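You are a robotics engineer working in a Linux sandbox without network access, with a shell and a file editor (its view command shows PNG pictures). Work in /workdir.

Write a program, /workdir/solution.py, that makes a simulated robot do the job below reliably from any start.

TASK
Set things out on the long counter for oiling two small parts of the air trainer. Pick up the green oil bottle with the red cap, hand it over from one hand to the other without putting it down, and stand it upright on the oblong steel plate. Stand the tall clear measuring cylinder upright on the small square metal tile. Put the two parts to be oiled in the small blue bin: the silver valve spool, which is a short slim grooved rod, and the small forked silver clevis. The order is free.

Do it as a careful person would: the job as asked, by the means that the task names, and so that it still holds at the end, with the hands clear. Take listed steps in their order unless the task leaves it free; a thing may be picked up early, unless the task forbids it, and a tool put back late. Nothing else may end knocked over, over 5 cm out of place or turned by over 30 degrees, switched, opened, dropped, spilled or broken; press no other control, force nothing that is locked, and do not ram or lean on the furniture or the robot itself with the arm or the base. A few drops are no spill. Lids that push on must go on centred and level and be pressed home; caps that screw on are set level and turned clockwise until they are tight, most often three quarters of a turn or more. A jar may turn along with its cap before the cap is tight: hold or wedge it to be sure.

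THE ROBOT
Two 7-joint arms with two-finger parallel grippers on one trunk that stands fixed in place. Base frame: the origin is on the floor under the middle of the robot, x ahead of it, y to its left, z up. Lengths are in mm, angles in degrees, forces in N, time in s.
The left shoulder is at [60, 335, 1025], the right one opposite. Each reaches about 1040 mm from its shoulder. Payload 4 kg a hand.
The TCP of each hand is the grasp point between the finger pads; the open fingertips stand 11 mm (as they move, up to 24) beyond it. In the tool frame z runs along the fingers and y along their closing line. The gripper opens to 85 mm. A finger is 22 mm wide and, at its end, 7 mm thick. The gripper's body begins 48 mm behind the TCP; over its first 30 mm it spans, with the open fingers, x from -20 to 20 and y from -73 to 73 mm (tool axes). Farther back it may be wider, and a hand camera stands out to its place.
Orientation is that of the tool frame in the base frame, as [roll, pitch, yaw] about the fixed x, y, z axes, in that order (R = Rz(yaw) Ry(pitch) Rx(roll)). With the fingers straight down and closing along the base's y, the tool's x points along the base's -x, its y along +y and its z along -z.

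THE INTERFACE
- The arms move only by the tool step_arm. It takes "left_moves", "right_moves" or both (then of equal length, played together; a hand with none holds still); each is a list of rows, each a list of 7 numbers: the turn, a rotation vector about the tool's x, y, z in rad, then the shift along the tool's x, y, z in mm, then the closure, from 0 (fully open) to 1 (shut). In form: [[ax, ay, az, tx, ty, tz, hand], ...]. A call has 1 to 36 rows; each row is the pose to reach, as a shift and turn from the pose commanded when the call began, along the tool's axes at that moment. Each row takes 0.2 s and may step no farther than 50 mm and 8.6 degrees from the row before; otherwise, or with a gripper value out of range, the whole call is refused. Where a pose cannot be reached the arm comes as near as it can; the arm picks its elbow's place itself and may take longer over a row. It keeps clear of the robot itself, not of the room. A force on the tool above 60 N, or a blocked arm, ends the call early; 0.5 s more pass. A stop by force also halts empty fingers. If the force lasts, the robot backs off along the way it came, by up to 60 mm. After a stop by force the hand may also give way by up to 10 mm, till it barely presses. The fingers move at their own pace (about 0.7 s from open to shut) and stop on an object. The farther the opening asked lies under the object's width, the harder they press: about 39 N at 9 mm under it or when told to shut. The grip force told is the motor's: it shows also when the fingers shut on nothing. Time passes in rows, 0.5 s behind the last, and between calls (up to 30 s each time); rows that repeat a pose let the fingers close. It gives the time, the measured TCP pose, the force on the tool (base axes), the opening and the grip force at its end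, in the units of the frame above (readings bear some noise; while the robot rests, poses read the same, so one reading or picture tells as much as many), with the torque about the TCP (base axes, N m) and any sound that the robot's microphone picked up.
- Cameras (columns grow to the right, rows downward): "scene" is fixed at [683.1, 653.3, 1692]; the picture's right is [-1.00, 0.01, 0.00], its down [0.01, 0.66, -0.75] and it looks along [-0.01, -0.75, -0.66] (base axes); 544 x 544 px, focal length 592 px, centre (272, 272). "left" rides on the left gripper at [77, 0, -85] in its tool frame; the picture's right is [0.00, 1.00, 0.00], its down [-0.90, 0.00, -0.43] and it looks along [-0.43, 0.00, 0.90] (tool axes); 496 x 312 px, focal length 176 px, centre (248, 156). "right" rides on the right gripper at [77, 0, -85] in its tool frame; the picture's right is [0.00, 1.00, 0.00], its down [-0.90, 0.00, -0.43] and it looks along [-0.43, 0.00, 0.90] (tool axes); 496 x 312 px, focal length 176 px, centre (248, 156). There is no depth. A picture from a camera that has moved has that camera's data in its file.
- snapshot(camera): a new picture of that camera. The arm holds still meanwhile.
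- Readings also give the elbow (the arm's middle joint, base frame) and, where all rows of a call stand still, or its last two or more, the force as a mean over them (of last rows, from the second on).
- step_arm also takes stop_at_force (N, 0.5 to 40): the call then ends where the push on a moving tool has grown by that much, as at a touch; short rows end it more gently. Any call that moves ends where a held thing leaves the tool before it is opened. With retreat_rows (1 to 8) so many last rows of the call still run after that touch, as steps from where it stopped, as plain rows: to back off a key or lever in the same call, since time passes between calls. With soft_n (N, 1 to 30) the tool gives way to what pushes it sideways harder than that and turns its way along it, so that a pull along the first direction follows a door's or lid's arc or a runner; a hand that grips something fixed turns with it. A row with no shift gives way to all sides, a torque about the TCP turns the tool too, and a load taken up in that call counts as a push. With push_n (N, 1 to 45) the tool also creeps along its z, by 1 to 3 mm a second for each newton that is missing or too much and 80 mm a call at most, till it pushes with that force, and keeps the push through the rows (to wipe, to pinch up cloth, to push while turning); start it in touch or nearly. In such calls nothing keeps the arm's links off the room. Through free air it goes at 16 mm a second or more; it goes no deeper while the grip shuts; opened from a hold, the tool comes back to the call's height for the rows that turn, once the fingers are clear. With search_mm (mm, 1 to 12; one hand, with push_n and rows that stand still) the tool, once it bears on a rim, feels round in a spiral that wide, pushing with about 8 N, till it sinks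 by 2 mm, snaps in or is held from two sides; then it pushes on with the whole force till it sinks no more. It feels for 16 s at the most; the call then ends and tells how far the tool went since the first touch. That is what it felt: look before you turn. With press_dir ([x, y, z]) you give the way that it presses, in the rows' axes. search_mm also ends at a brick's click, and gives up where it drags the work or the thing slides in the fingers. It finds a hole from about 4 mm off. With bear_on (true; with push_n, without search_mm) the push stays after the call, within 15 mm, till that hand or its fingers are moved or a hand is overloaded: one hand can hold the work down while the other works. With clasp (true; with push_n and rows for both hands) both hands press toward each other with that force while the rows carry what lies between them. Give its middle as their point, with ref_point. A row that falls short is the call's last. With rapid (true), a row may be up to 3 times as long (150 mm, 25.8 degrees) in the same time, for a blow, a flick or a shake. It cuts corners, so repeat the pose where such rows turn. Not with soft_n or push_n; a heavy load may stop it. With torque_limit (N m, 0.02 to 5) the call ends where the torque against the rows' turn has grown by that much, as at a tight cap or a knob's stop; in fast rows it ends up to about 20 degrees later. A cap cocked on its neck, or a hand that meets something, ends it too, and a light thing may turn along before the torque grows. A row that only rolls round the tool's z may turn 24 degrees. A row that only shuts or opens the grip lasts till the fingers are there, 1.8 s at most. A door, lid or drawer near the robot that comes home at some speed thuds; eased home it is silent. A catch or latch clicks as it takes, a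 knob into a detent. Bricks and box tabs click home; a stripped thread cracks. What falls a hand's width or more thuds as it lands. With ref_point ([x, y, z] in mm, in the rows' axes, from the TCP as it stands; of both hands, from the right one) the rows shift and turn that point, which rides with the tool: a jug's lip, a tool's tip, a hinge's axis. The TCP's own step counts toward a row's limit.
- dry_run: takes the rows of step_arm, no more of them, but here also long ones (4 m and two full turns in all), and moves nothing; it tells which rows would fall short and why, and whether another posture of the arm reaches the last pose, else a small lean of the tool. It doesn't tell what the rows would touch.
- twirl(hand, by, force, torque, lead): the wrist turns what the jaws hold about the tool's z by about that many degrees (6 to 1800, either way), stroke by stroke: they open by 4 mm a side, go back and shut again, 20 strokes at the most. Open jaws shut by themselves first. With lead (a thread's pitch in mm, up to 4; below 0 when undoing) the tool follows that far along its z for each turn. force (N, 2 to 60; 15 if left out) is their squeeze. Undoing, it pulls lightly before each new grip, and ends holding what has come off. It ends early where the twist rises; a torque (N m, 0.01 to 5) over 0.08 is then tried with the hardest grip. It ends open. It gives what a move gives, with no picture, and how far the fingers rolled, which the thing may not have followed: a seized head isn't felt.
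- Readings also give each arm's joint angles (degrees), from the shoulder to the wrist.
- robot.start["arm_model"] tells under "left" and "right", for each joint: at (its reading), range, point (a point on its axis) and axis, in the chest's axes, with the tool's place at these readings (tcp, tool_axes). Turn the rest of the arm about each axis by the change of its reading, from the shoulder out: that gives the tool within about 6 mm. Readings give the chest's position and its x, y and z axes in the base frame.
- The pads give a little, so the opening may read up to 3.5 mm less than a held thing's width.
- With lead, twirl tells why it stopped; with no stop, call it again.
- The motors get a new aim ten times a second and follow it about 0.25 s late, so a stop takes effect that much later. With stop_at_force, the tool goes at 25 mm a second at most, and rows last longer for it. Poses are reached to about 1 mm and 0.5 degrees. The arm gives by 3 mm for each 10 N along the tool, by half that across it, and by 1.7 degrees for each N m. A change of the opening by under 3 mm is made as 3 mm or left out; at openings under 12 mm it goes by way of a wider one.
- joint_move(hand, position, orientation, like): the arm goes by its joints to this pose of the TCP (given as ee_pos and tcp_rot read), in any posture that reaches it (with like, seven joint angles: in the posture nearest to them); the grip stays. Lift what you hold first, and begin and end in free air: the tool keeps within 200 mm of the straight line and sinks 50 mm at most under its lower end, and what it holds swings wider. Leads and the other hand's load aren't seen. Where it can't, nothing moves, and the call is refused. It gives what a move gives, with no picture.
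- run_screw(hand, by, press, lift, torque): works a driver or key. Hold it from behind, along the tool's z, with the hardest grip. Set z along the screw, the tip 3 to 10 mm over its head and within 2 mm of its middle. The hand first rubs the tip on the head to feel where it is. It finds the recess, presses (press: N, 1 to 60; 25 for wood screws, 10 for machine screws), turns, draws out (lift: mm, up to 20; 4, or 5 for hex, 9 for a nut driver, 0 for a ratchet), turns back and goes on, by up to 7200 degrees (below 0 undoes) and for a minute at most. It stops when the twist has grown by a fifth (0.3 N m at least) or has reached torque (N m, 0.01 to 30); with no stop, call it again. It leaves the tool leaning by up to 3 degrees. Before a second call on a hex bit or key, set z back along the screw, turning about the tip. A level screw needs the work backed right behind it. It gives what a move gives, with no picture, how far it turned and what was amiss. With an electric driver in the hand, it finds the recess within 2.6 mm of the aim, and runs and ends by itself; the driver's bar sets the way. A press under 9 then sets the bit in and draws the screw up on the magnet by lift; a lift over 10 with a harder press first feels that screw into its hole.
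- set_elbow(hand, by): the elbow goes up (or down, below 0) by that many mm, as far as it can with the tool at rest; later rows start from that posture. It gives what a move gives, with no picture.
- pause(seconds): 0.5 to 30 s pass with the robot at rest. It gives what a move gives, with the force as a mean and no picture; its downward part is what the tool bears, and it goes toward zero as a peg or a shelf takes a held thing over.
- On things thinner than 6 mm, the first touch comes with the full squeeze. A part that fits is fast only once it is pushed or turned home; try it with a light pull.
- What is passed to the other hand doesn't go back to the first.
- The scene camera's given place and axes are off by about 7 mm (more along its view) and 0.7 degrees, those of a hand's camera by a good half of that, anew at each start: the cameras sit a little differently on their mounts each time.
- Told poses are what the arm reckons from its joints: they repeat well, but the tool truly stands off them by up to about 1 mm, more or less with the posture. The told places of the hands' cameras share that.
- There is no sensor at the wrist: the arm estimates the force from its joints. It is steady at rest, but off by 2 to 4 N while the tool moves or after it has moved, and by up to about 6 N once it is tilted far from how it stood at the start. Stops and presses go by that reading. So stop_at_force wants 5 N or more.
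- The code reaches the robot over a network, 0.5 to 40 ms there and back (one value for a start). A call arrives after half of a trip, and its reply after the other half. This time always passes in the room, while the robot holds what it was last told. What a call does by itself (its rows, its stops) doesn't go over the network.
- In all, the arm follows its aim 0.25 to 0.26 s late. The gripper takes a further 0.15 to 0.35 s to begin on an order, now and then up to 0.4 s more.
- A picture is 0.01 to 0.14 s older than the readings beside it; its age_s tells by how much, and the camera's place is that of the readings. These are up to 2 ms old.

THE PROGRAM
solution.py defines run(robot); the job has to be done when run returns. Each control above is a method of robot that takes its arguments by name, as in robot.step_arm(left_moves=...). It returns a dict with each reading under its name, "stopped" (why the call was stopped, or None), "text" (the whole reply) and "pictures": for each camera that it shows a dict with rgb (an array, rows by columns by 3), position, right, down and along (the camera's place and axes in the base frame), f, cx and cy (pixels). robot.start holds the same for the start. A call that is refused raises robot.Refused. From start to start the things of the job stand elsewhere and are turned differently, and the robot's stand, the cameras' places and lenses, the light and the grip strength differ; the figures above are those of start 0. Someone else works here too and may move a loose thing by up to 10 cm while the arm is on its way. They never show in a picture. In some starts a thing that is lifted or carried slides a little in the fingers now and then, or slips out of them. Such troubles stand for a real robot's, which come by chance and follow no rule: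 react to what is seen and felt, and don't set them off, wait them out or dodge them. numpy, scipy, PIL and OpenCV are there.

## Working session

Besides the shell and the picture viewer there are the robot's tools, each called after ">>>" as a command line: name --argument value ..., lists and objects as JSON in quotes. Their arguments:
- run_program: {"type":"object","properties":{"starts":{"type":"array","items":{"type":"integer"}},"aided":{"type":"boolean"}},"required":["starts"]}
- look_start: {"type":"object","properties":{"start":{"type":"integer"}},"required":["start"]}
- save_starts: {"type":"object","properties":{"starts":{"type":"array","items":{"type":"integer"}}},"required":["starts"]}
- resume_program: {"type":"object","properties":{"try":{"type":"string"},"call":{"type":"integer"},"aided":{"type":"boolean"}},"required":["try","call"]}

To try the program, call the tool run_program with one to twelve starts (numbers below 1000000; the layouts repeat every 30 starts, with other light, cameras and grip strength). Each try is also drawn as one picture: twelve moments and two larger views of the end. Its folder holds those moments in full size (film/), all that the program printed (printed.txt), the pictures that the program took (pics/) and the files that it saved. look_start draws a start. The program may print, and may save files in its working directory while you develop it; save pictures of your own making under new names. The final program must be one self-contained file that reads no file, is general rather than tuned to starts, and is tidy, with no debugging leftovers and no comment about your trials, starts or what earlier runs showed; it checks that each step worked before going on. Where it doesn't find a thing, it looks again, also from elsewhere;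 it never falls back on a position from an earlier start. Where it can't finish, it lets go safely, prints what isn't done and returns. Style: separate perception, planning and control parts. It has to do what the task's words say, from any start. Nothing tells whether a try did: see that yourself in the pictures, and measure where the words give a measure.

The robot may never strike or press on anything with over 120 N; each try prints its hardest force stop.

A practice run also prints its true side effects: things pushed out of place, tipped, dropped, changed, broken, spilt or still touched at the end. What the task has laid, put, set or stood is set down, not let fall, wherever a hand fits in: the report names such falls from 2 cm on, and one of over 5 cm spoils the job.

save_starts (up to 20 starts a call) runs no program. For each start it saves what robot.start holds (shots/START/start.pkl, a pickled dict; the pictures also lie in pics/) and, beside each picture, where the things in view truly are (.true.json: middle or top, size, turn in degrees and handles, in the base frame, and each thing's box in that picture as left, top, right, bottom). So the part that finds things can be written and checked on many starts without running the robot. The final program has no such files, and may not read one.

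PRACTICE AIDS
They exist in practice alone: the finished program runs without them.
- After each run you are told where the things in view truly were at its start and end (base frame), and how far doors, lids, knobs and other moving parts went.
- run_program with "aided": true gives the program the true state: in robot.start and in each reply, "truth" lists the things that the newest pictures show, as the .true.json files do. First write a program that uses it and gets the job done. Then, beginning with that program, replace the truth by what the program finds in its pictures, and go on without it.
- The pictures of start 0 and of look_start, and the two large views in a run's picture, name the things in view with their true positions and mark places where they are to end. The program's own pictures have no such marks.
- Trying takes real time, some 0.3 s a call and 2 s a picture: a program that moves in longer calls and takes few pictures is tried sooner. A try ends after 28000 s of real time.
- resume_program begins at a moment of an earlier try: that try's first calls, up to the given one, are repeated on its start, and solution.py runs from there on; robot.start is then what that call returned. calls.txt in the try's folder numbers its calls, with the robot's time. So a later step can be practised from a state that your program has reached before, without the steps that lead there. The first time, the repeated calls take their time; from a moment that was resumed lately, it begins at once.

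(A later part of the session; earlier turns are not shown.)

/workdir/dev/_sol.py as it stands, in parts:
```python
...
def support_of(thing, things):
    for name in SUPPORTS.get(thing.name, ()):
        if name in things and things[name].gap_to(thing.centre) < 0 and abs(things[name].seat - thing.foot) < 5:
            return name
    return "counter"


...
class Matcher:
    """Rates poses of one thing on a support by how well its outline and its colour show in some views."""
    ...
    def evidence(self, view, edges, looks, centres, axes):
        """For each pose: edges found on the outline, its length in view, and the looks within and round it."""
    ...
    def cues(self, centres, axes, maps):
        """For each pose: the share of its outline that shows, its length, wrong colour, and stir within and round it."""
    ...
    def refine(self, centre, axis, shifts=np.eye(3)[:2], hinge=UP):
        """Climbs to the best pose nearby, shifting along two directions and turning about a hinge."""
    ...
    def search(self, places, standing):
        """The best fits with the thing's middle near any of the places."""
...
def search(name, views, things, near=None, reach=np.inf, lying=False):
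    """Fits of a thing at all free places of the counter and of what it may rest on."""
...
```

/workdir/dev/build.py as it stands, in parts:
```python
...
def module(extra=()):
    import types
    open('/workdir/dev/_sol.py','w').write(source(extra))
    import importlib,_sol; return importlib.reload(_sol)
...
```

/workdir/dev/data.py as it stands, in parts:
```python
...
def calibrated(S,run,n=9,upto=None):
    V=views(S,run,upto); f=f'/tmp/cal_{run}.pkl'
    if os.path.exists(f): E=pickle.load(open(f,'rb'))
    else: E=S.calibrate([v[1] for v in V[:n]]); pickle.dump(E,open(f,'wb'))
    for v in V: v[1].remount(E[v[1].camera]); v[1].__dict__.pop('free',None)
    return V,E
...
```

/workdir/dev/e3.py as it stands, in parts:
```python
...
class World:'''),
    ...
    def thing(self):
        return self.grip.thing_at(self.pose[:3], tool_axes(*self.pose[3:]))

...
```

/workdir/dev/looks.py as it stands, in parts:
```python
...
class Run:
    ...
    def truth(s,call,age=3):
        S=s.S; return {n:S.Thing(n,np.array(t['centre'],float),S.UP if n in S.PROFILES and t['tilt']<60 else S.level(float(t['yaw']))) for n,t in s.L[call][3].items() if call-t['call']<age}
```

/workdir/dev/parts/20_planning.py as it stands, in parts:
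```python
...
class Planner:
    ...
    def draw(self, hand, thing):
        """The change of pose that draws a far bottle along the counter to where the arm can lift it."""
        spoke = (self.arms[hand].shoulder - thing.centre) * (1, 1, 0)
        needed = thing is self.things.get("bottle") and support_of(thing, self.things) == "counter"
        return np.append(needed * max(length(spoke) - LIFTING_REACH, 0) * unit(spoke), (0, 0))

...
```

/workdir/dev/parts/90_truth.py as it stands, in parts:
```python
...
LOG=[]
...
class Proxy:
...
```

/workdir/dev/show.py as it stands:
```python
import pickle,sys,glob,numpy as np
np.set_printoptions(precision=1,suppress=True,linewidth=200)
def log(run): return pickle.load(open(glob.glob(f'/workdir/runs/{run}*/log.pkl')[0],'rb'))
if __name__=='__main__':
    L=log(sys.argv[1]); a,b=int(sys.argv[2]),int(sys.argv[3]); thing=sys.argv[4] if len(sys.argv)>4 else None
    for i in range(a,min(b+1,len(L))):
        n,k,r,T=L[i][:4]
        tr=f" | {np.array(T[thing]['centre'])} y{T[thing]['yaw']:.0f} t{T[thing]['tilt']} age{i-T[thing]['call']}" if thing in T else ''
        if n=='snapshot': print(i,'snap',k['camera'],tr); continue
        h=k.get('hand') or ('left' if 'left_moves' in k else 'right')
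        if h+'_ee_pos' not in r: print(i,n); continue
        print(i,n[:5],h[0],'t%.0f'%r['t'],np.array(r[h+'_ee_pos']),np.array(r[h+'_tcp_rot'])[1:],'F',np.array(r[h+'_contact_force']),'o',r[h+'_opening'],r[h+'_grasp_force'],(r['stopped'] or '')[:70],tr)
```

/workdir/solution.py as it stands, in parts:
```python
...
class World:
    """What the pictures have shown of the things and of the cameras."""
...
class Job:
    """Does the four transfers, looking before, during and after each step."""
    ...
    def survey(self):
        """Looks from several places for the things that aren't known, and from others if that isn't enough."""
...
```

```bash
cd /workdir/dev; cat parts/10_perception.py parts/15_search.py; ls ../runs/017_start37/pics | head -30
```

```text
# --------------------------------------------------------------------------
# Perception: pictures and the cameras' true places
# --------------------------------------------------------------------------

CAMERAS = ("scene", *HANDS)
MOUNT_SPREAD = np.array([(7, 7, 12, 0.7, 0.7, 0.7)] + [(4, 4, 4, 0.4, 0.4, 0.4)] * 2)
OPPONENT_COLOURS = np.float32([(1, 1, 1), (1.5, 0, -1.5), (-0.75, 1.5, -0.75)]) / 3
MAP_STEP = 2.0
PATCH = 22


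def blur(image, sigma):
    return cv2.GaussianBlur(image, (0, 0), sigma)


def sample(image, columns, rows):
    """The image's values at tables of pixels; zero outside it."""
    return cv2.remap(image, np.float32(columns), np.float32(rows), cv2.INTER_LINEAR)


class View:
    """A picture with its camera and the robot's balls at that time."""

    def __init__(self, camera, picture, balls):
        self.camera = camera
        self.rgb = np.float32(picture["rgb"])
        self.f = float(picture["f"])
        self.middle = np.float32([picture["cx"], picture["cy"]]) - 0.5
        self.told = np.array(picture["position"]), np.array([picture[k] for k in ("right", "down", "along")]).T
        self.position, self.axes = self.told
        self.balls = balls
        self.edge_maps = {}

    def remount(self, error):
        """Corrects the told place by a shift and a turn in the camera's own axes."""
        position, axes = self.told
        self.position = position + axes @ error[:3]
        self.axes = axes @ Rotation.from_rotvec(np.radians(error[3:])).as_matrix()

    def pixels(self, x, y, z):
        """Columns and rows of points in the camera's axes; those behind it fall outside the picture."""
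        scale = self.f / np.maximum(z, 1e-3)
        return np.clip(x * scale + self.middle[0], -5000, 5000), np.clip(y * scale + self.middle[1], -5000, 5000)

    def project(self, points):
        """Columns, rows and depths of points in the base frame."""
        x, y, z = np.moveaxis((points - self.position) @ self.axes, -1, 0)
        return *self.pixels(x, y, z), z

    def on_counter(self, columns, rows):
        rays = np.stack([columns - self.middle[0], rows - self.middle[1], 0 * rows + self.f], -1) @ self.axes.T
        return self.position + rays * (COUNTER - self.position[2]) / rays[..., 2:]

    def cover(self, groups):
        """The pixels that lie within or just round the hull of any group of points."""
        mask = np.zeros(self.rgb.shape[:2], np.uint8)
        for points in groups:
            columns, rows, depth = self.project(points)
            if (depth > 2).sum() > 2:
                corners = np.int32(np.stack([columns, rows], -1)[depth > 2].round())
                cv2.fillConvexPoly(mask, cv2.convexHull(corners), 1)
        return cv2.dilate(mask, cv2.getStructuringElement(cv2.MORPH_ELLIPSE, (7, 7))) > 0

    @cached_property
    def free(self):
        """The pixels that the robot leaves free."""
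        rays = self.balls[:, :3] - self.position
        side = unit(np.cross(rays, self.axes[:, 0] + 1e-3))
        rings = level(np.arange(0, 360, 30))[:, :2] @ np.stack([side, np.cross(unit(rays), side)], 1)
        rings = self.balls[:, None, :3] + 1.05 * self.balls[:, None, 3:] * rings
        ahead = (self.project(rings)[2].min(1) > 2) & (length(rays) > 1.5 * self.balls[:, 3])
        return np.pad(~self.cover(rings[ahead])[2:-2, 2:-2], 2)

    @cached_property
    def grey(self):
        return np.log(self.rgb.mean(-1) + 8)

    @cached_property
    def tints(self):
        """For red, green and blue, how plainly each pixel has that colour."""
        image = np.log(blur(self.rgb, 0.7) + 12)
        pale = self.free & (np.ptp(image, axis=-1) < 0.35)
        image -= np.median(image[pale], 0) if pale.any() else 0
        lead = image - np.maximum(np.roll(image, 1, -1), np.roll(image, 2, -1))
        return np.clip((lead - 0.1) / 0.15, 0, 1)

    def edges(self, scale):
        """Each pixel's edge as a vector of twice its angle, and how busy it is there from 0 to 1."""
        if scale not in self.edge_maps:
            image = np.log(self.rgb + 20) @ OPPONENT_COLOURS.T
            dy, dx = np.gradient(blur(image, 0.6 * scale) - blur(image, 3.5 * scale), axis=(0, 1))
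            some = self.free[::3, ::3] | (self.free.mean() < 0.01)
            noise = np.median((dx * dx + dy * dy)[::3, ::3][some], 0)
            gain = 1 / (noise + 0.2 * noise[0] + 1e-8)
            energy, plus, cross = (dx * dx + dy * dy) @ gain, (dx * dx - dy * dy) @ gain, 2 * dx * dy @ gain
            usual = np.median(energy[::3, ::3][some]) + 1e-6
            around = 0.4 * energy + 0.8 * blur(energy, 1.5 * scale) + 1.5 * usual
            near = blur(energy, 0.8 * scale)
            self.edge_maps[scale] = np.dstack([plus / around, cross / around]), near / (near + 12 * usual)
        return self.edge_maps[scale]


def grain_map(view, places):
    """The counter's fine grain at a grid of places, and where the view shows it."""
    *pixels, depth = view.project(places)
    grey = sample(view.grey, *pixels)
    shown = (sample(np.float32(view.free), *pixels) > 0.99) & (depth < 3.2 * view.f)
    grain = blur(grey, 0.9) - blur(grey, 3.0)
    usual = np.median(abs(grain[shown])) if shown.any() else 1.0
    return grain * shown * (blur(grain * grain, 2.0) < (4 * usual) ** 2), shown


def grain_matches(first, second, places, reach):
    """Pairs of places at which two maps show the same patch of grain."""
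    both = cv2.blur(np.float32(first[1] & second[1]), (2 * PATCH, 2 * PATCH))
    edge = PATCH + reach
    for i, j in product(*(range(edge, count - edge, PATCH + 12) for count in both.shape)):
        if both[i, j] < 0.85:
            continue
        fits = cv2.matchTemplate(second[0][i - edge:i + edge, j - edge:j + edge],
                                 first[0][i - PATCH:i + PATCH, j - PATCH:j + PATCH], cv2.TM_CCORR_NORMED)
        u, v = np.unravel_index(fits.argmax(), fits.shape)
        if fits[u, v] > 0.35 and 0 < min(u, v) and max(u, v) < 2 * reach:
            lines = fits[u - 1:u + 2, v], fits[u, v - 1:v + 2]
            du, dv = ((c - a) / (4 * b - 2 * a - 2 * c + 1e-9) for a, b, c in lines)
            yield places[i, j], places[i, j] + MAP_STEP * np.array([u + du - reach, v + dv - reach, 0])


def calibrate(views):
    """The errors of the cameras' mounts that make all views agree about the counter's grain."""
    places = grid(*(np.arange(*span, MAP_STEP) for span in WORK_AREA), [COUNTER])[:, :, 0]

    def remount(scaled):
        errors = dict(zip(CAMERAS, scaled.reshape(-1, 6) * MOUNT_SPREAD))
        for view in views:
            view.remount(errors[view.camera])
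        return errors

    def misfit(scaled):
        remount(scaled)
        return np.concatenate([scaled] + [(a.on_counter(*p) - b.on_counter(*q)).ravel() for a, p, b, q in pairs])

    scaled = np.zeros(MOUNT_SPREAD.size)
    for reach, tolerance in ((16, 4.0), (4, 1.0)):
        remount(scaled)
        pairs = []
        for (a, first), (b, second) in combinations([(view, grain_map(view, places)) for view in views], 2):
            found = np.array(list(grain_matches(first, second, places, reach)))
            if len(found):
                pairs.append((a, a.project(found[:, 0])[:2], b, b.project(found[:, 1])[:2]))
        scaled = least_squares(misfit, scaled, loss="cauchy", f_scale=tolerance).x
    return remount(scaled)


# --------------------------------------------------------------------------
# Perception: the things' outlines
# --------------------------------------------------------------------------

HALO = 14.0


def halo_round(long, wide):
    """Points a little way off a rectangle."""
    ring = level(np.arange(0, 360, 22.5))
    return (ring / abs(ring).max(-1, keepdims=True) * (long / 2, wide / 2, 0) + HALO * ring).T


def square(half):
    corners = half * np.array([(1, 1), (-1, 1), (-1, -1), (1, -1)])
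    return list(zip(corners, np.roll(corners, 1, 0)))


class Block:
    """The edges of a box that lies level, with more lines (from, to) on its top."""

    faces_the_eye = False

    def __init__(self, size, spacing, lines=()):
        half = np.array(size) / 2
        edges = [(np.array([*a, half[2]]), np.array([*b, half[2]]), UP, UP) for a, b in lines]
        for (i, j, k), s, t in product(((0, 1, 2), (1, 2, 0), (2, 0, 1)), (-1, 1), (-1, 1)):
            along, first, second = np.eye(3)[[i, j, k]] * np.array([[1], [s], [t]])
            if size[i] > 15:
                edges.append((half * (first + second - along), half * (first + second + along), first, second))
        marks = []
        for a, b, first, second in edges:
            count = max(2, round(length(b - a) / spacing))
            marks += [(a + (b - a) * (n + 0.5) / count, (b - a) / count, first, second) for n in range(count)]
        self.points, self.steps, *self.faces = np.float32(marks).transpose(1, 2, 0)
        self.core = (grid(np.linspace(-0.7, 0.7, 4), (-0.6, 0.6), [0.6]).reshape(-1, 3) * half).T
        self.halo = halo_round(*size[:2])

    def outline(self, eyes):
        """For eyes in the shape's axes: points on its edges, their steps along them, and which are seen."""
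        first, second = (eyes @ face > (self.points * face).sum(0) for face in self.faces)
        return self.points, self.steps, first | second


class Round:
    """The edges of a turned shape: sides (height, radius, height, radius), rings (height, radius, facing)."""

    faces_the_eye = True

    def __init__(self, height, spacing, sides, rings, core):
        marks = []
        for (h0, r0, h1, r1), side in product(sides, (-1, 1)):
            count = max(2, round(np.hypot(h1 - h0, r1 - r0) / spacing))
            marks += [(h0 + (h1 - h0) * share - height / 2, r0 + (r1 - r0) * share,
                       (h1 - h0) / count, (r1 - r0) / count, side) for share in (np.arange(count) + 0.5) / count]
        self.sides = np.float32(marks).T
        marks = []
        for h, r, facing in rings:
            count = max(12, round(2 * np.pi * r / spacing))
            marks += [(h - height / 2, r, 2 * np.pi * (n + 0.5) / count, 2 * np.pi * r / count, facing)
                      for n in range(count)]
        self.rings = np.float32(marks).T
        self.core = np.outer((1, 0, 0), np.array(core) - height / 2)
        self.halo = halo_round(height, 2 * rings[0][1])

    def outline(self, eyes):
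        """For eyes in the shape's axes: points on its edges, their steps along them, and which are seen."""
        rise, distance = eyes[:, :1], eyes[:, 2:] + 1e-3
        h, r, dh, dr, side = self.sides
        c = np.clip((r + dr / dh * (rise - h)) / distance, -1, 1)
        s = side * np.sqrt(1 - c * c)
        sides = h, r * s, r * c, dh, dr * s, dr * c, abs(c) < 1
        h, r, angle, step, facing = self.rings
        c, s = np.cos(angle), np.sin(angle)
        rings = h, r * s, r * c, 0 * h, step * c, -step * s, (distance * c > r) | (facing * (rise - h) > 0)
        marks = np.concatenate([np.stack(np.broadcast_arrays(*part), 1) for part in (sides, rings)], 2)
        return marks[:, :3], marks[:, 3:6], marks[:, 6] > 0


SHAPES = {
    "bottle": Round(170, 10, [(3, 34, 136, 34), (136, 34, 152, 15.5), (153, 14.3, 169, 14.3)],
                    [(2, 33.7, -1), (45, 34.4, 0), (92, 34.4, 0), (136, 34, 1), (153, 14.3, 0), (169.5, 13.4, 1)],
                    (10, 25, 105, 120, 135)),
    "cylinder": Round(170, 7, [(3, 22.8, 170, 24.8)], [(1.5, 23, 1), (170.3, 24.7, 1)], range(25, 150, 20)),
    "spool": Round(70, 4, [(0, 8, 17, 8), (17, 4.5, 28, 4.5), (28, 8, 42, 8), (42, 4.5, 53, 4.5), (53, 8, 70, 8)],
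                   [(0, 8, -1), (17, 8, 1), (28, 8, -1), (42, 8, 1), (53, 8, -1), (70, 8, 1)], range(4, 70, 9)),
    "clevis": Block((50, 20, 20), 5, [((-4, -5.5), (25, -5.5)), ((-4, 5.5), (25, 5.5)), ((-4, -5.5), (-4, 5.5))]),
    "plate": Block((140, 70, 12), 12),
    "tile": Block((62, 62, 9), 6),
    "bin": Block((117, 117, 50), 16, square(BIN_INSIDE)),
    "supply": Block((122, 76, 75), 14),
    "valve": Block((52, 36, 36), 9),
}
TINTS = {"valve": 0, "bottle": 1, "bin": 2}
PERIODS = {"bottle": 360, "cylinder": 360, "clevis": 360, "tile": 90, "bin": 90}


def frames_of(shape, centres, axes, view):
    """A shape's axes (as columns) at each pose; a round one turns its z toward the camera."""
    across = unit(np.cross(view.position - centres if shape.faces_the_eye else UP, axes))
    return np.stack([axes, across, np.cross(axes, across)], -1)


def outline_points(thing, view):
    shape = SHAPES[thing.name]
    frame = frames_of(shape, thing.centre, thing.axis, view)
    points = shape.outline(((view.position - thing.centre) @ frame)[None])[0]
    return thing.centre + (frame @ points.reshape(3, -1)).T


# --------------------------------------------------------------------------
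# Perception: finding things
# --------------------------------------------------------------------------

SHORT_OUTLINE = 60.0
CANDIDATES = 8
BATCH = 600
BUSIEST = 1500
SURE = {"bottle": 0.25, "bin": 0.3, "valve": 0.2, "supply": 0.3, "plate": 0.35, "tile": 0.28,
        "spool": 0.15, "clevis": 0.3, "cylinder": 0.17}


@dataclass
class Fit:
    """A pose of a thing, how well it matches, and how many pixels of its outline are in view."""

    thing: Thing = None
    score: float = 0.0
    shown: float = 0.0

    def __bool__(self):
        return self.thing is not None

    @property
    def sure(self):
        return bool(self) and self.score > SURE[self.thing.name]


def mouth_of(box):
    """The inner corners of the bin's rim."""
    return box.centre + (box.top - box.centre[2]) * UP + 1.35 * BIN_INSIDE * level(box.yaw + np.arange(45, 360, 90))


class Matcher:
    """Rates poses of one thing on a support by how well its outline and its colour show in some views."""

    def __init__(self, name, views, things, support, near):
        self.name, self.shape, self.views, self.support = name, SHAPES[name], views, support
        self.fine, self.coarse = [], []
        hiding = [thing for other, thing in things.items()
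                  if other not in (name, support) and not (other == "cylinder" and name == "tile")]
        for view in views:
            free = np.float32(view.free & ~view.cover(outline_points(thing, view) for thing in hiding))
            if support == "bin":
                free *= view.cover([mouth_of(things["bin"])])
            fault = 1 - view.tints[..., TINTS[name]] if name in TINTS else view.tints.max(-1)
            pixels_per_mm = view.f / length(near - view.position)
            scale = 1 if pixels_per_mm < 0.75 else 2 if pixels_per_mm < 1.6 else 4
            for maps, (edges, stir) in ((self.fine, view.edges(max(scale // 2, 1))), (self.coarse, view.edges(scale))):
                maps.append([np.dstack([edges * free[..., None], free]), np.dstack([fault * free, stir * free, free])])
            self.coarse[-1][0] = blur(self.coarse[-1][0], 1.3 * scale)

    def evidence(self, view, edges, looks, centres, axes):
        """For each pose: edges found on the outline, its length in view, and the looks within and round it."""
        frames = frames_of(self.shape, centres, axes, view)
        turn, shift = np.float32(view.axes.T @ frames), np.float32((centres - view.position) @ view.axes)[..., None]
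        points, steps, seen = self.shape.outline(-(shift * turn).sum(1))
        x, y, z = (turn @ points + shift).transpose(1, 0, 2)
        dx, dy, dz = (turn @ steps).transpose(1, 0, 2)
        z = np.maximum(z, 1e-3)
        dx, dy = (dx - x * dz / z) * view.f / z, (dy - y * dz / z) * view.f / z
        plus, cross, free = sample(edges, *view.pixels(x, y, z)).transpose(2, 0, 1)
        squared = dx * dx + dy * dy + 1e-9
        weight = seen * np.minimum(np.sqrt(squared), 8)
        found = (weight * (plus * (dy * dy - dx * dx) - 2 * cross * dx * dy) / squared).sum(1)
        shown = (weight * free).sum(1)
        trust = np.clip((shown / (weight.sum(1) + 1e-9) - 0.2) / 0.5, 0, 1)
        within, around = (sample(looks, *view.pixels(*(turn @ np.float32(marks) + shift).transpose(1, 0, 2))).sum(1)
                          for marks in (self.shape.core, self.shape.halo))
        return trust[:, None] * np.column_stack([found, shown, within, around])

    def cues(self, centres, axes, maps):
        """For each pose: the share of its outline that shows, its length, wrong colour, and stir within and round it."""
        sums = np.zeros((len(centres), 8))
        for view, (edges, looks) in zip(self.views, maps):
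            *pixels, depth = view.project(centres)
            reach = view.middle + 0.4 * max(SIZES[self.name]) * view.f / np.maximum(depth, 1)[:, None]
            rows = np.flatnonzero((abs(np.transpose(pixels) - view.middle) < reach).all(-1) & (depth > 1))
            for i in range(0, len(rows), BATCH):
                batch = rows[i:i + BATCH]
                sums[batch] += self.evidence(view, edges, looks, centres[batch], axes[batch])
        found, shown, fault, within, inner, _, around, outer = sums.T
        fault = (fault + 0.5 * (self.name in TINTS)) / (inner + 0.5)
        within, around = (within + 0.1) / (inner + 0.5), (around + 0.1) / (outer + 0.5)
        return found / (shown + SHORT_OUTLINE), shown, fault, within, around

    def rate(self, centres, axes, maps):
        """Each pose's score, and the length of its outline that is in view."""
        scores, shown, fault, within, around = self.cues(centres, axes, maps)
        if self.support == "bin":
            return scores * (1 - fault ** 2) * np.clip(2 * within, 0, 1.3), shown
        if self.name in PARTS:
            return scores * (1 - around) * np.clip(2 * (within - around) + 0.3, 0.1, 2), shown
        if self.name in ("plate", "tile", "cylinder"):
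            scores *= 1 - within
        return scores * (1 - fault ** 2), shown

    def fit(self, thing):
        scores, shown = self.rate(thing.centre[None], thing.axis[None], self.fine)
        return Fit(thing, scores[0], shown[0])

    def shown_within(self, distance, thing):
        """The length of a thing's outline in the views that were taken from within a distance."""
        return sum(self.evidence(view, *maps, thing.centre[None], thing.axis[None])[0, 1]
                   for view, maps in zip(self.views, self.fine) if length(view.position - thing.centre) < distance)

    def occupied(self, thing):
        """Whether a small part's place is as busy as it is with the part there, even if its outline is faint."""
        return self.name in PARTS and self.cues(thing.centre[None], thing.axis[None], self.fine)[3][0] > 0.5

    def refine(self, centre, axis, shifts=np.eye(3)[:2], hinge=UP):
        """Climbs to the best pose nearby, shifting along two directions and turning about a hinge."""
        turn = np.degrees(5.0 / max(SIZES[self.name])) * (abs(axis @ hinge) < 0.9)
        moves = grid((0, -1, 1), (0, -1, 1), (0, -1, 1) if turn else (0,)).reshape(-1, 3)
        for maps, step in ((self.coarse, 1), (self.fine, 0.4), (self.fine, 0.15)):
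            for _ in range(5):
                centres = centre + 2.5 * step * moves[:, :2] @ shifts
                axes = turn_about(hinge, turn * step * moves[:, 2]) @ axis
                scores, shown = self.rate(centres, axes, maps)
                best = scores.argmax()
                centre, axis = centres[best], axes[best]
                if best == 0:
                    break
        return Fit(Thing(self.name, centre, axis), scores[best], shown[best])

    def busiest(self, places):
        """The places round which most edges of the right colour lie."""
        total = 0
        for view, (_, looks) in zip(self.views, self.coarse):
            *pixels, depth = view.project(np.resize(places, (len(places) // 1000 + 1, 1000, 3)))
            spread = np.clip(0.3 * max(SIZES[self.name]) * view.f / max(np.median(depth), 300), 1, 15)
            fault, stir, free = looks.transpose(2, 0, 1)
            total += sample(blur(np.dstack([stir * (1 - fault), free]), spread), *pixels).reshape(-1, 2)
        return places[np.argsort(-(total[:, 0] / (total[:, 1] + 0.3))[:len(places)])[:BUSIEST]]

    def search(self, places, standing):
        """The best fits with the thing's middle near any of the places."""
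        axes = UP[None]
        if not standing:
            axes = level(np.arange(0, PERIODS.get(self.name, 180), np.degrees(13.0 / max(SIZES[self.name]))))
            places = self.busiest(places) if len(places) > BUSIEST else places
        scores = self.rate(np.repeat(places, len(axes), 0), np.tile(axes, (len(places), 1)), self.coarse)[0]
        scores = scores.reshape(len(places), -1)
        fits = []
        while len(fits) < CANDIDATES and scores.max() > 0.01:
            i, j = np.unravel_index(scores.argmax(), scores.shape)
            fits.append(self.refine(places[i], axes[j]))
            scores[length(places - places[i]) < 12] = 0
        return fits


def best_fit(fits):
    return max(fits, key=lambda fit: fit.score, default=Fit())


def search(name, views, things, near=None, reach=np.inf, lying=False):
    """Fits of a thing at all free places of the counter and of what it may rest on."""
    size = Thing(name, UP, level(0.0) if lying else UP).size
    step = 4.0 if max(size) < 100 or name == "cylinder" else 6.0
    area = grid(*(np.arange(*span, step) for span in WORK_AREA), [COUNTER]).reshape(-1, 3)
    if "supply" in things:
        area = area[(area[:, 0] < TRAINER_FRONT + 40) | (area[:, 1] < trainer_side(things))]
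    if near is not None:
        area = area[length((area - near)[:, :2]) < reach]
    gaps = {other: thing.gap_to(area) for other, thing in things.items() if other != name and thing.foot < COUNTER + 2}
    fits = []
    for support in ("counter", *(other for other in SUPPORTS.get(name, ()) if other in gaps and not lying)):
        allowed = np.ones(len(area), bool)
        for other, gap in gaps.items():
            allowed &= gap < 0 if other == support else gap > 0.3 * min(size[:2]) * (support == "counter")
        if allowed.any():
            places = area[allowed]
            places[:, 2] = (things[support].seat if support in things else COUNTER) + size[2] / 2
            matcher = Matcher(name, views, things, support, places.mean(0))
            fits += matcher.search(places, name in PROFILES and not lying)
    return fits


000_left.json
000_left.png
000_right.json
000_right.png
000_scene.json
000_scene.png
003_left.json
003_left.png
005_left.json
005_left.png
008_left.json
008_left.png
010_left.json
010_left.png
013_right.json
013_right.png
015_right.json
015_right.png
018_right.json
018_right.png
020_right.json
020_right.png
021_scene.json
021_scene.png
024_left.json
024_left.png
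026_left.json
026_left.png
028_left.json
028_left.png
```

View /workdir/runs/017_start37/film.png

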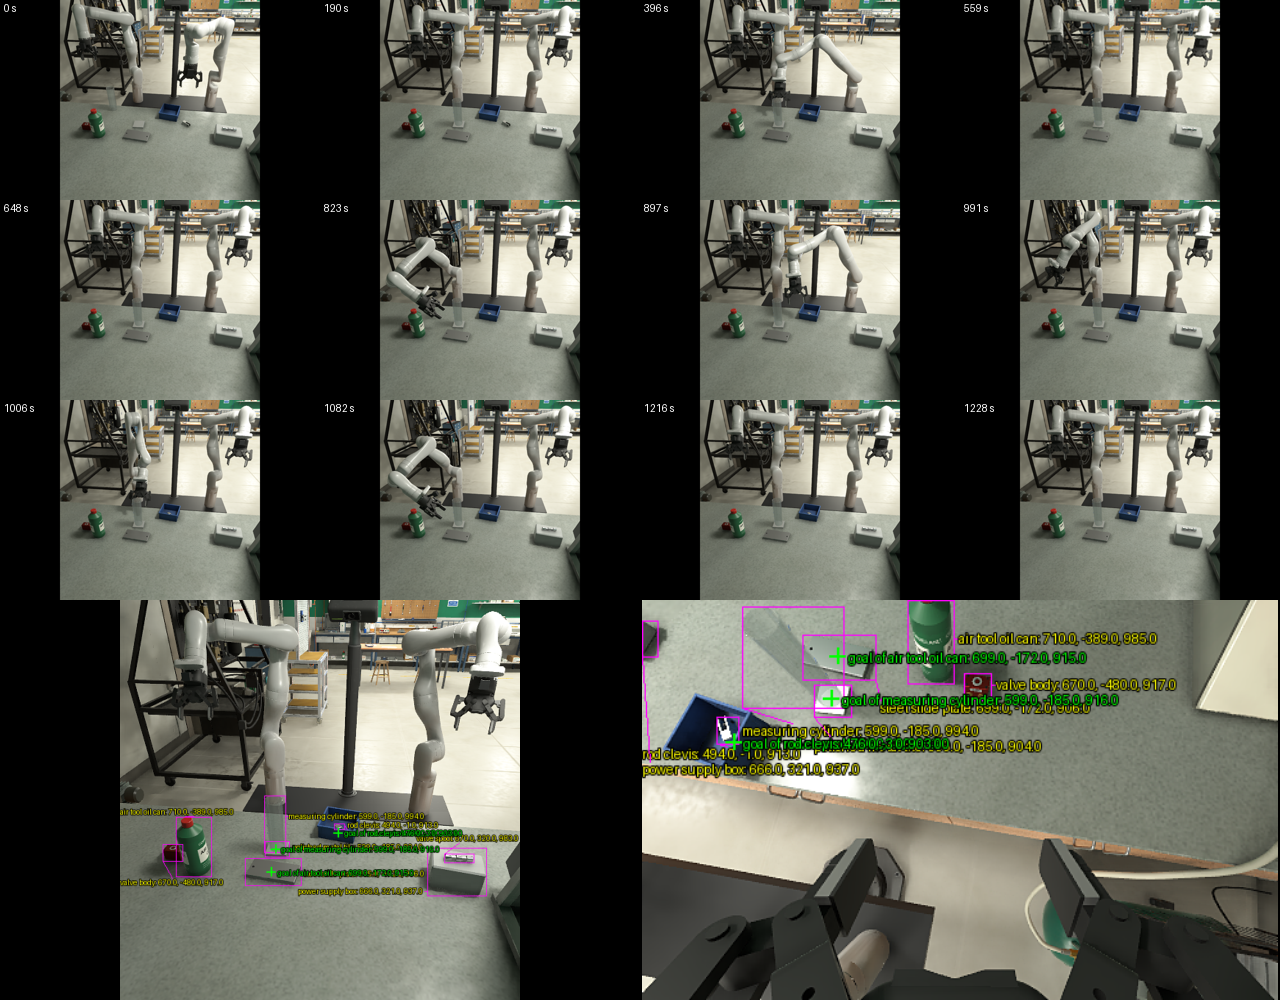

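```bash
cd /workdir/dev; cat t_find.py; cat data.py; cat state.py | head -60; ls ../runs
```

```text
import sys,time,build,data,numpy as np
from multiprocessing import Pool
np.set_printoptions(precision=0,suppress=True,linewidth=200)
S=build.module()
import cv2; cv2.setNumThreads(1)
NAMES=tuple(S.SIZES)
def one(a):
    run,P,names=a
    V,E=data.calibrated(S,run,upto=19); views=[v[1] for v in V]; T=data.truth(S,V[-1][2]); found={}; out={}
    for name in NAMES:
        tr=T.get(name)
        if name not in names:
            if tr: found[name]=tr
            continue
        t=time.time()
        F=sorted(S.search(name,views,found),key=lambda f:-f.score); F=[(f.score,f.thing.centre,f.thing.axis) for f in F]; found[name]=tr or S.Thing(name,F[0][1],F[0][2])
        near=lambda f: np.linalg.norm(f[1]-found[name].centre)<(8 if name!='valve' else 20)
        good=[f[0] for f in F if near(f)]+[0]; bad=[(f[0],f[1]) for f in F if np.linalg.norm(f[1]-found[name].centre)>20]+[(0,0)]
        out[name]=(good[0],bad[0][0],time.time()-t,bad[0][1])
    return out
def test(runs,P,names=NAMES,v=False):
    with Pool(2) as p: R=p.map(one,[(r,P,names) for r in runs])
    print(P)
    for n in names:
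        a=np.array([r[n][:3] for r in R]); w=np.argmax(a[:,1]/(a[:,0]+1e-6))
        print(f'  {n:9s} true min {a[:,0].min():.2f} med {np.median(a[:,0]):.2f} | false max {a[:,1].max():.2f} med {np.median(a[:,1]):.2f} | ratio worst {a[w,1]/(a[w,0]+1e-6):.2f} ({runs[w]} {R[w][n][3]}) med {np.median(a[:,1]/(a[:,0]+1e-6)):.2f} | {a[:,2].mean():.1f}s')
RUNS='005_start0 005_start1 006_start3 006_start4 006_start5 006_start6 006_start7 006_start8 006_start9 006_start10'.split()
if __name__=='__main__':
    test(sys.argv[1:] or RUNS,{})
import show,numpy as np,pickle,os
from scipy.spatial.transform import Rotation as R
def truth(S,T):
    return {n:S.Thing(n,np.array(t['centre'],float),S.UP if n in S.PROFILES and t['tilt']<60 else S.level(float(t['yaw']))) for n,t in T.items()}
def views(S,run,upto=None):
    """list of (call, View, truth, reading)"""
    L=show.log(run); st=L[0][2]; chest=np.array(st['chest position'])
    arms={h:S.Arm(st['arm_model'][h],chest) for h in S.HANDS}; rd=st; out=[]
    for i,(n,k,r,T) in enumerate(L[:upto]):
        if 'left_ee_pos' in r: rd=r
        if n=='snapshot':
            balls=np.vstack([np.vstack(arms[h].balls(np.array(rd[h+'_joint angles']),rd[h+'_opening'])) for h in S.HANDS])
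            out.append((i,S.View(k['camera'],r['pictures'][k['camera']],balls),T,rd))
    return out
def calibrated(S,run,n=9,upto=None):
    V=views(S,run,upto); f=f'/tmp/cal_{run}.pkl'
    if os.path.exists(f): E=pickle.load(open(f,'rb'))
    else: E=S.calibrate([v[1] for v in V[:n]]); pickle.dump(E,open(f,'wb'))
    for v in V: v[1].remount(E[v[1].camera]); v[1].__dict__.pop('free',None)
    return V,E
def draw(S,view,things,scale=2,base=None):
    import cv2
    im=(view.rgb if base is None else base).astype('u1').copy(); im[~view.free]=im[~view.free]//2+np.array([60,0,60],'u1')
    im=cv2.resize(im,None,fx=scale,fy=scale,interpolation=cv2.INTER_CUBIC)
    for t in things:
        sh=S.SHAPES[t.name]; fr=S.frames_of(sh,t.centre,t.axis,view); seen=sh.outline(((view.position-t.centre)@fr)[None])[2][0]
        c,r,d=view.project(S.outline_points(t,view)[seen])
        for u in zip(c,r):
            x,y=((np.array(u)+.5)*scale-.5).round().astype(int)
            if 0<=x<im.shape[1] and 0<=y<im.shape[0]: cv2.circle(im,(int(x),int(y)),0 if scale<3 else 1,(255,255,0),-1)
    return im
import pickle,show,build,numpy as np
M=build.module()
class R: 
    Refused=Exception
def job(run,c,keeper=None):
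    L=show.log(run); K=pickle.load(open(f'/workdir/runs/{run}/looks.pkl','rb')); lk=[k for k in K if k['call']-1<=c][-1]
    r=R(); r.start=L[0][2]; j=M.Job(r); j.body.reading=[l[2] for l in L[:c+1] if 'left_ee_pos' in l[2]][-1]
    j.world.things={n:M.Thing(*v) for n,v in lk['after'].items()}; j.world.mounts=lk['mounts']; j.keeper=keeper
    for h,g in lk['held_after'].items(): j.body.held[h]=M.Grip(*g)
    return j
002_start0
003_start0
004_start0
005_start0
005_start1
006_start10
006_start3
006_start4
006_start5
006_start6
006_start7
006_start8
006_start9
007_start0
008_start1
008_start2
008_start3
008_start4
008_start5
008_start8
009_start1
009_start10
009_start11
009_start12
009_start13
009_start6
009_start7
009_start9
010_start6
011_start6
012_start14
012_start15
012_start16
012_start17
012_start18
012_start19
012_start6
013_start14
014_start18
015_start18
016_start14
016_start15
016_start17
016_start19
016_start30
016_start31
016_start32
016_start33
017_start15
017_start19
017_start34
017_start35
017_start36
017_start37
```

```bash
cd /workdir/dev; cat > t_surv.py <<'E'
import sys,build,data,numpy as np,cv2
np.set_printoptions(precision=0,suppress=True,linewidth=200)
S=build.module()
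run=sys.argv[1]; names=sys.argv[2:]
V,E=data.calibrated(S,run,upto=22); views=[v[1] for v in V][:9]; T=data.truth(S,V[-1][2])
print(E)
for name in names:
    things={n:t for n,t in T.items() if list(S.SIZES).index(n)<list(S.SIZES).index(name)}
    F=sorted(S.search(name,views,things),key=lambda f:-f.score)
    print(name,'truth',T[name].centre,T[name].yaw)
    for f in F[:4]: 
        m=S.Matcher(name,views,things,S.support_of(f.thing,things),f.thing.centre)
        print('  %.2f'%f.score,f.thing.centre,'%.0f'%f.thing.yaw,'shown %.0f'%f.shown,['%.2f'%x[0] for x in m.cues(f.thing.centre[None],f.thing.axis[None],m.fine)])
    m=S.Matcher(name,views,things,S.support_of(T[name],things),T[name].centre); f=m.refine(T[name].centre,T[name].axis)
    print('  at truth %.2f'%f.score,f.thing.centre,['%.2f'%x[0] for x in m.cues(f.thing.centre[None],f.thing.axis[None],m.fine)])
    for v,mp in zip(views,m.fine):
        e=m.evidence(v,*mp,f.thing.centre[None],f.thing.axis[None])[0]
        print('     ',v.camera,'%.2f of %.0f'%(e[0]/(e[1]+1e-9),e[1]))
ims=[cv2.resize(data.draw(S,v,[T[n] for n in names],1),(496,312)) for v in views]
cv2.imwrite('m0.png',np.vstack([np.hstack(ims[i:i+3]) for i in (0,3,6)])[...,::-1])
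E
python3 t_surv.py 017_start37 supply plate tile spool
```

```text
{'scene': array([-3., -2., -2., -1., -0., -0.]), 'left': array([-3., -3., -4., -0.,  0.,  0.]), 'right': array([ 2.,  1.,  3., -0., -0.,  0.])}
supply truth [666. 321. 937.] -98.0
  0.46 [1078.  442.  938.] 43 shown 325 ['0.46', '325.13', '0.00', '0.13', '0.19']
  0.42 [668. 322. 938.] 80 shown 1089 ['0.42', '1088.86', '0.00', '0.33', '0.43']
  0.42 [668. 322. 938.] 80 shown 1089 ['0.42', '1088.86', '0.00', '0.33', '0.43']
  0.42 [667. 322. 938.] 80 shown 1088 ['0.42', '1087.71', '0.00', '0.33', '0.43']
  at truth 0.41 [667. 316. 937.] ['0.41', '1087.39', '0.00', '0.39', '0.41']
      left 0.47 of 313
      left 0.59 of 165
      left 0.00 of 0
      left 0.45 of 241
      right 0.00 of 0
      right 0.00 of 0
      right 0.00 of 0
      right 0.00 of 0
      scene 0.33 of 369
plate truth [ 699. -172.  906.] 85.0
  0.62 [ 697. -171.  906.] 85 shown 2155 ['0.68', '2155.02', '0.00', '0.10', '0.19']
  0.62 [ 697. -172.  906.] 85 shown 2155 ['0.68', '2155.00', '0.00', '0.10', '0.19']
  0.62 [ 697. -172.  906.] 85 shown 2155 ['0.68', '2155.00', '0.00', '0.10', '0.19']
  0.62 [ 697. -171.  906.] 85 shown 2155 ['0.68', '2155.06', '0.00', '0.09', '0.19']
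  at truth 0.61 [ 697. -171.  906.] ['0.68', '2155.06', '0.00', '0.09', '0.18']
      left 0.75 of 245
      left 0.62 of 198
      left 0.70 of 260
      left 0.69 of 206
      right 0.68 of 249
      right 0.59 of 266
      right 0.79 of 239
      right 0.60 of 216
      scene 0.83 of 275
tile truth [ 599. -185.  904.] -87.0
  0.57 [ 598. -183.  904.] 3 shown 1076 ['0.66', '1076.03', '0.00', '0.14', '0.18']
  0.26 [ 605. -185.  904.] 2 shown 1076 ['0.33', '1076.47', '0.00', '0.20', '0.20']
  0.26 [ 598. -197.  904.] 1 shown 1076 ['0.37', '1075.92', '0.00', '0.30', '0.26']
  0.20 [431. -61. 904.] 10 shown 276 ['0.28', '275.89', '0.00', '0.28', '0.27']
  at truth 0.58 [ 598. -184.  904.] ['0.68', '1074.93', '0.00', '0.14', '0.17']
      left 0.29 of 143
      left 0.66 of 157
      left 0.85 of 128
      left 0.46 of 125
      right 0.78 of 146
      right 0.00 of 0
      right 1.09 of 107
      right 0.81 of 132
      scene 0.90 of 137
spool truth [670. 320. 983.] -90.0
  0.40 [668. 319. 982.] 89 shown 584 ['0.26', '584.00', '0.00', '0.81', '0.10']
  0.40 [668. 319. 982.] 89 shown 584 ['0.26', '584.00', '0.00', '0.81', '0.10']
  0.40 [668. 319. 982.] 89 shown 583 ['0.26', '583.36', '0.00', '0.81', '0.10']
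  0.40 [668. 319. 982.] 90 shown 584 ['0.26', '583.71', '0.00', '0.81', '0.10']
  at truth 0.40 [668. 319. 983.] ['0.26', '585.42', '0.00', '0.81', '0.10']
      left 0.31 of 152
      left 0.31 of 141
      left 0.00 of 0
      left 0.35 of 133
      right 0.00 of 0
      right 0.00 of 0
      right 0.00 of 0
      right 0.00 of 0
      scene 0.18 of 159
```

View /workdir/dev/m0.png

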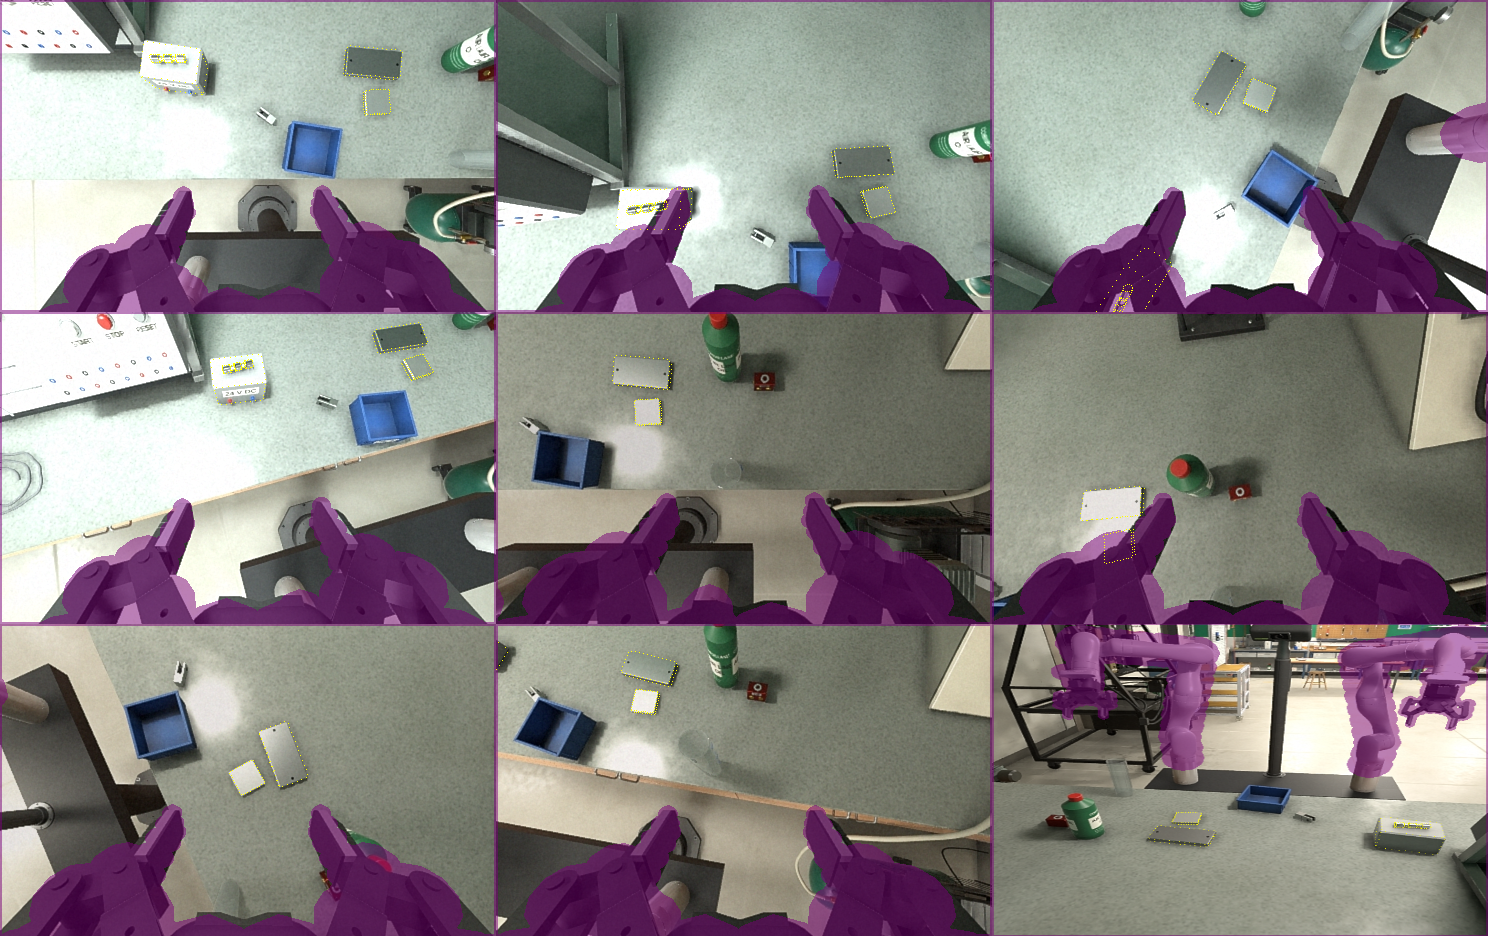

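```bash
cd /workdir/dev; cat build.py; cat > parts/91_survey.py <<'E'

def run(robot):
    p=Proxy(robot); job=Job(p)
    World.find=lambda s,names,views: None
    try: job.survey()
    finally: pickle.dump(LOG,open('log.pkl','wb'))
E
python3 build.py 90_truth.py 91_survey.py; tail -8 ../solution.py; df -h /workdir | tail -1; du -sh ../runs
```

```text
import sys,glob
def source(extra=()):
    fs=sorted(glob.glob('/workdir/dev/parts/[0-8]*.py'))+['/workdir/dev/parts/'+e for e in extra]
    return ''.join(open(f).read() for f in fs).rstrip('\n')+'\n'
def module(extra=()):
    import types
    open('/workdir/dev/_sol.py','w').write(source(extra))
    import importlib,_sol; return importlib.reload(_sol)
if __name__=='__main__':
    open('/workdir/solution.py','w').write(source(sys.argv[1:]))
    try: _run(Proxy(robot))
    finally: pickle.dump(LOG,open('log.pkl','wb')); pickle.dump(LOOKS,open('looks.pkl','wb')); print('calls',len(LOG),'looks',len(LOOKS),'cpu %.0f'%(time.process_time()-t))

def run(robot):
    p=Proxy(robot); job=Job(p)
    World.find=lambda s,names,views: None
    try: job.survey()
    finally: pickle.dump(LOG,open('log.pkl','wb'))
/dev/vda        252G  8.7G   73G  11% /
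7.3G	../runs
```

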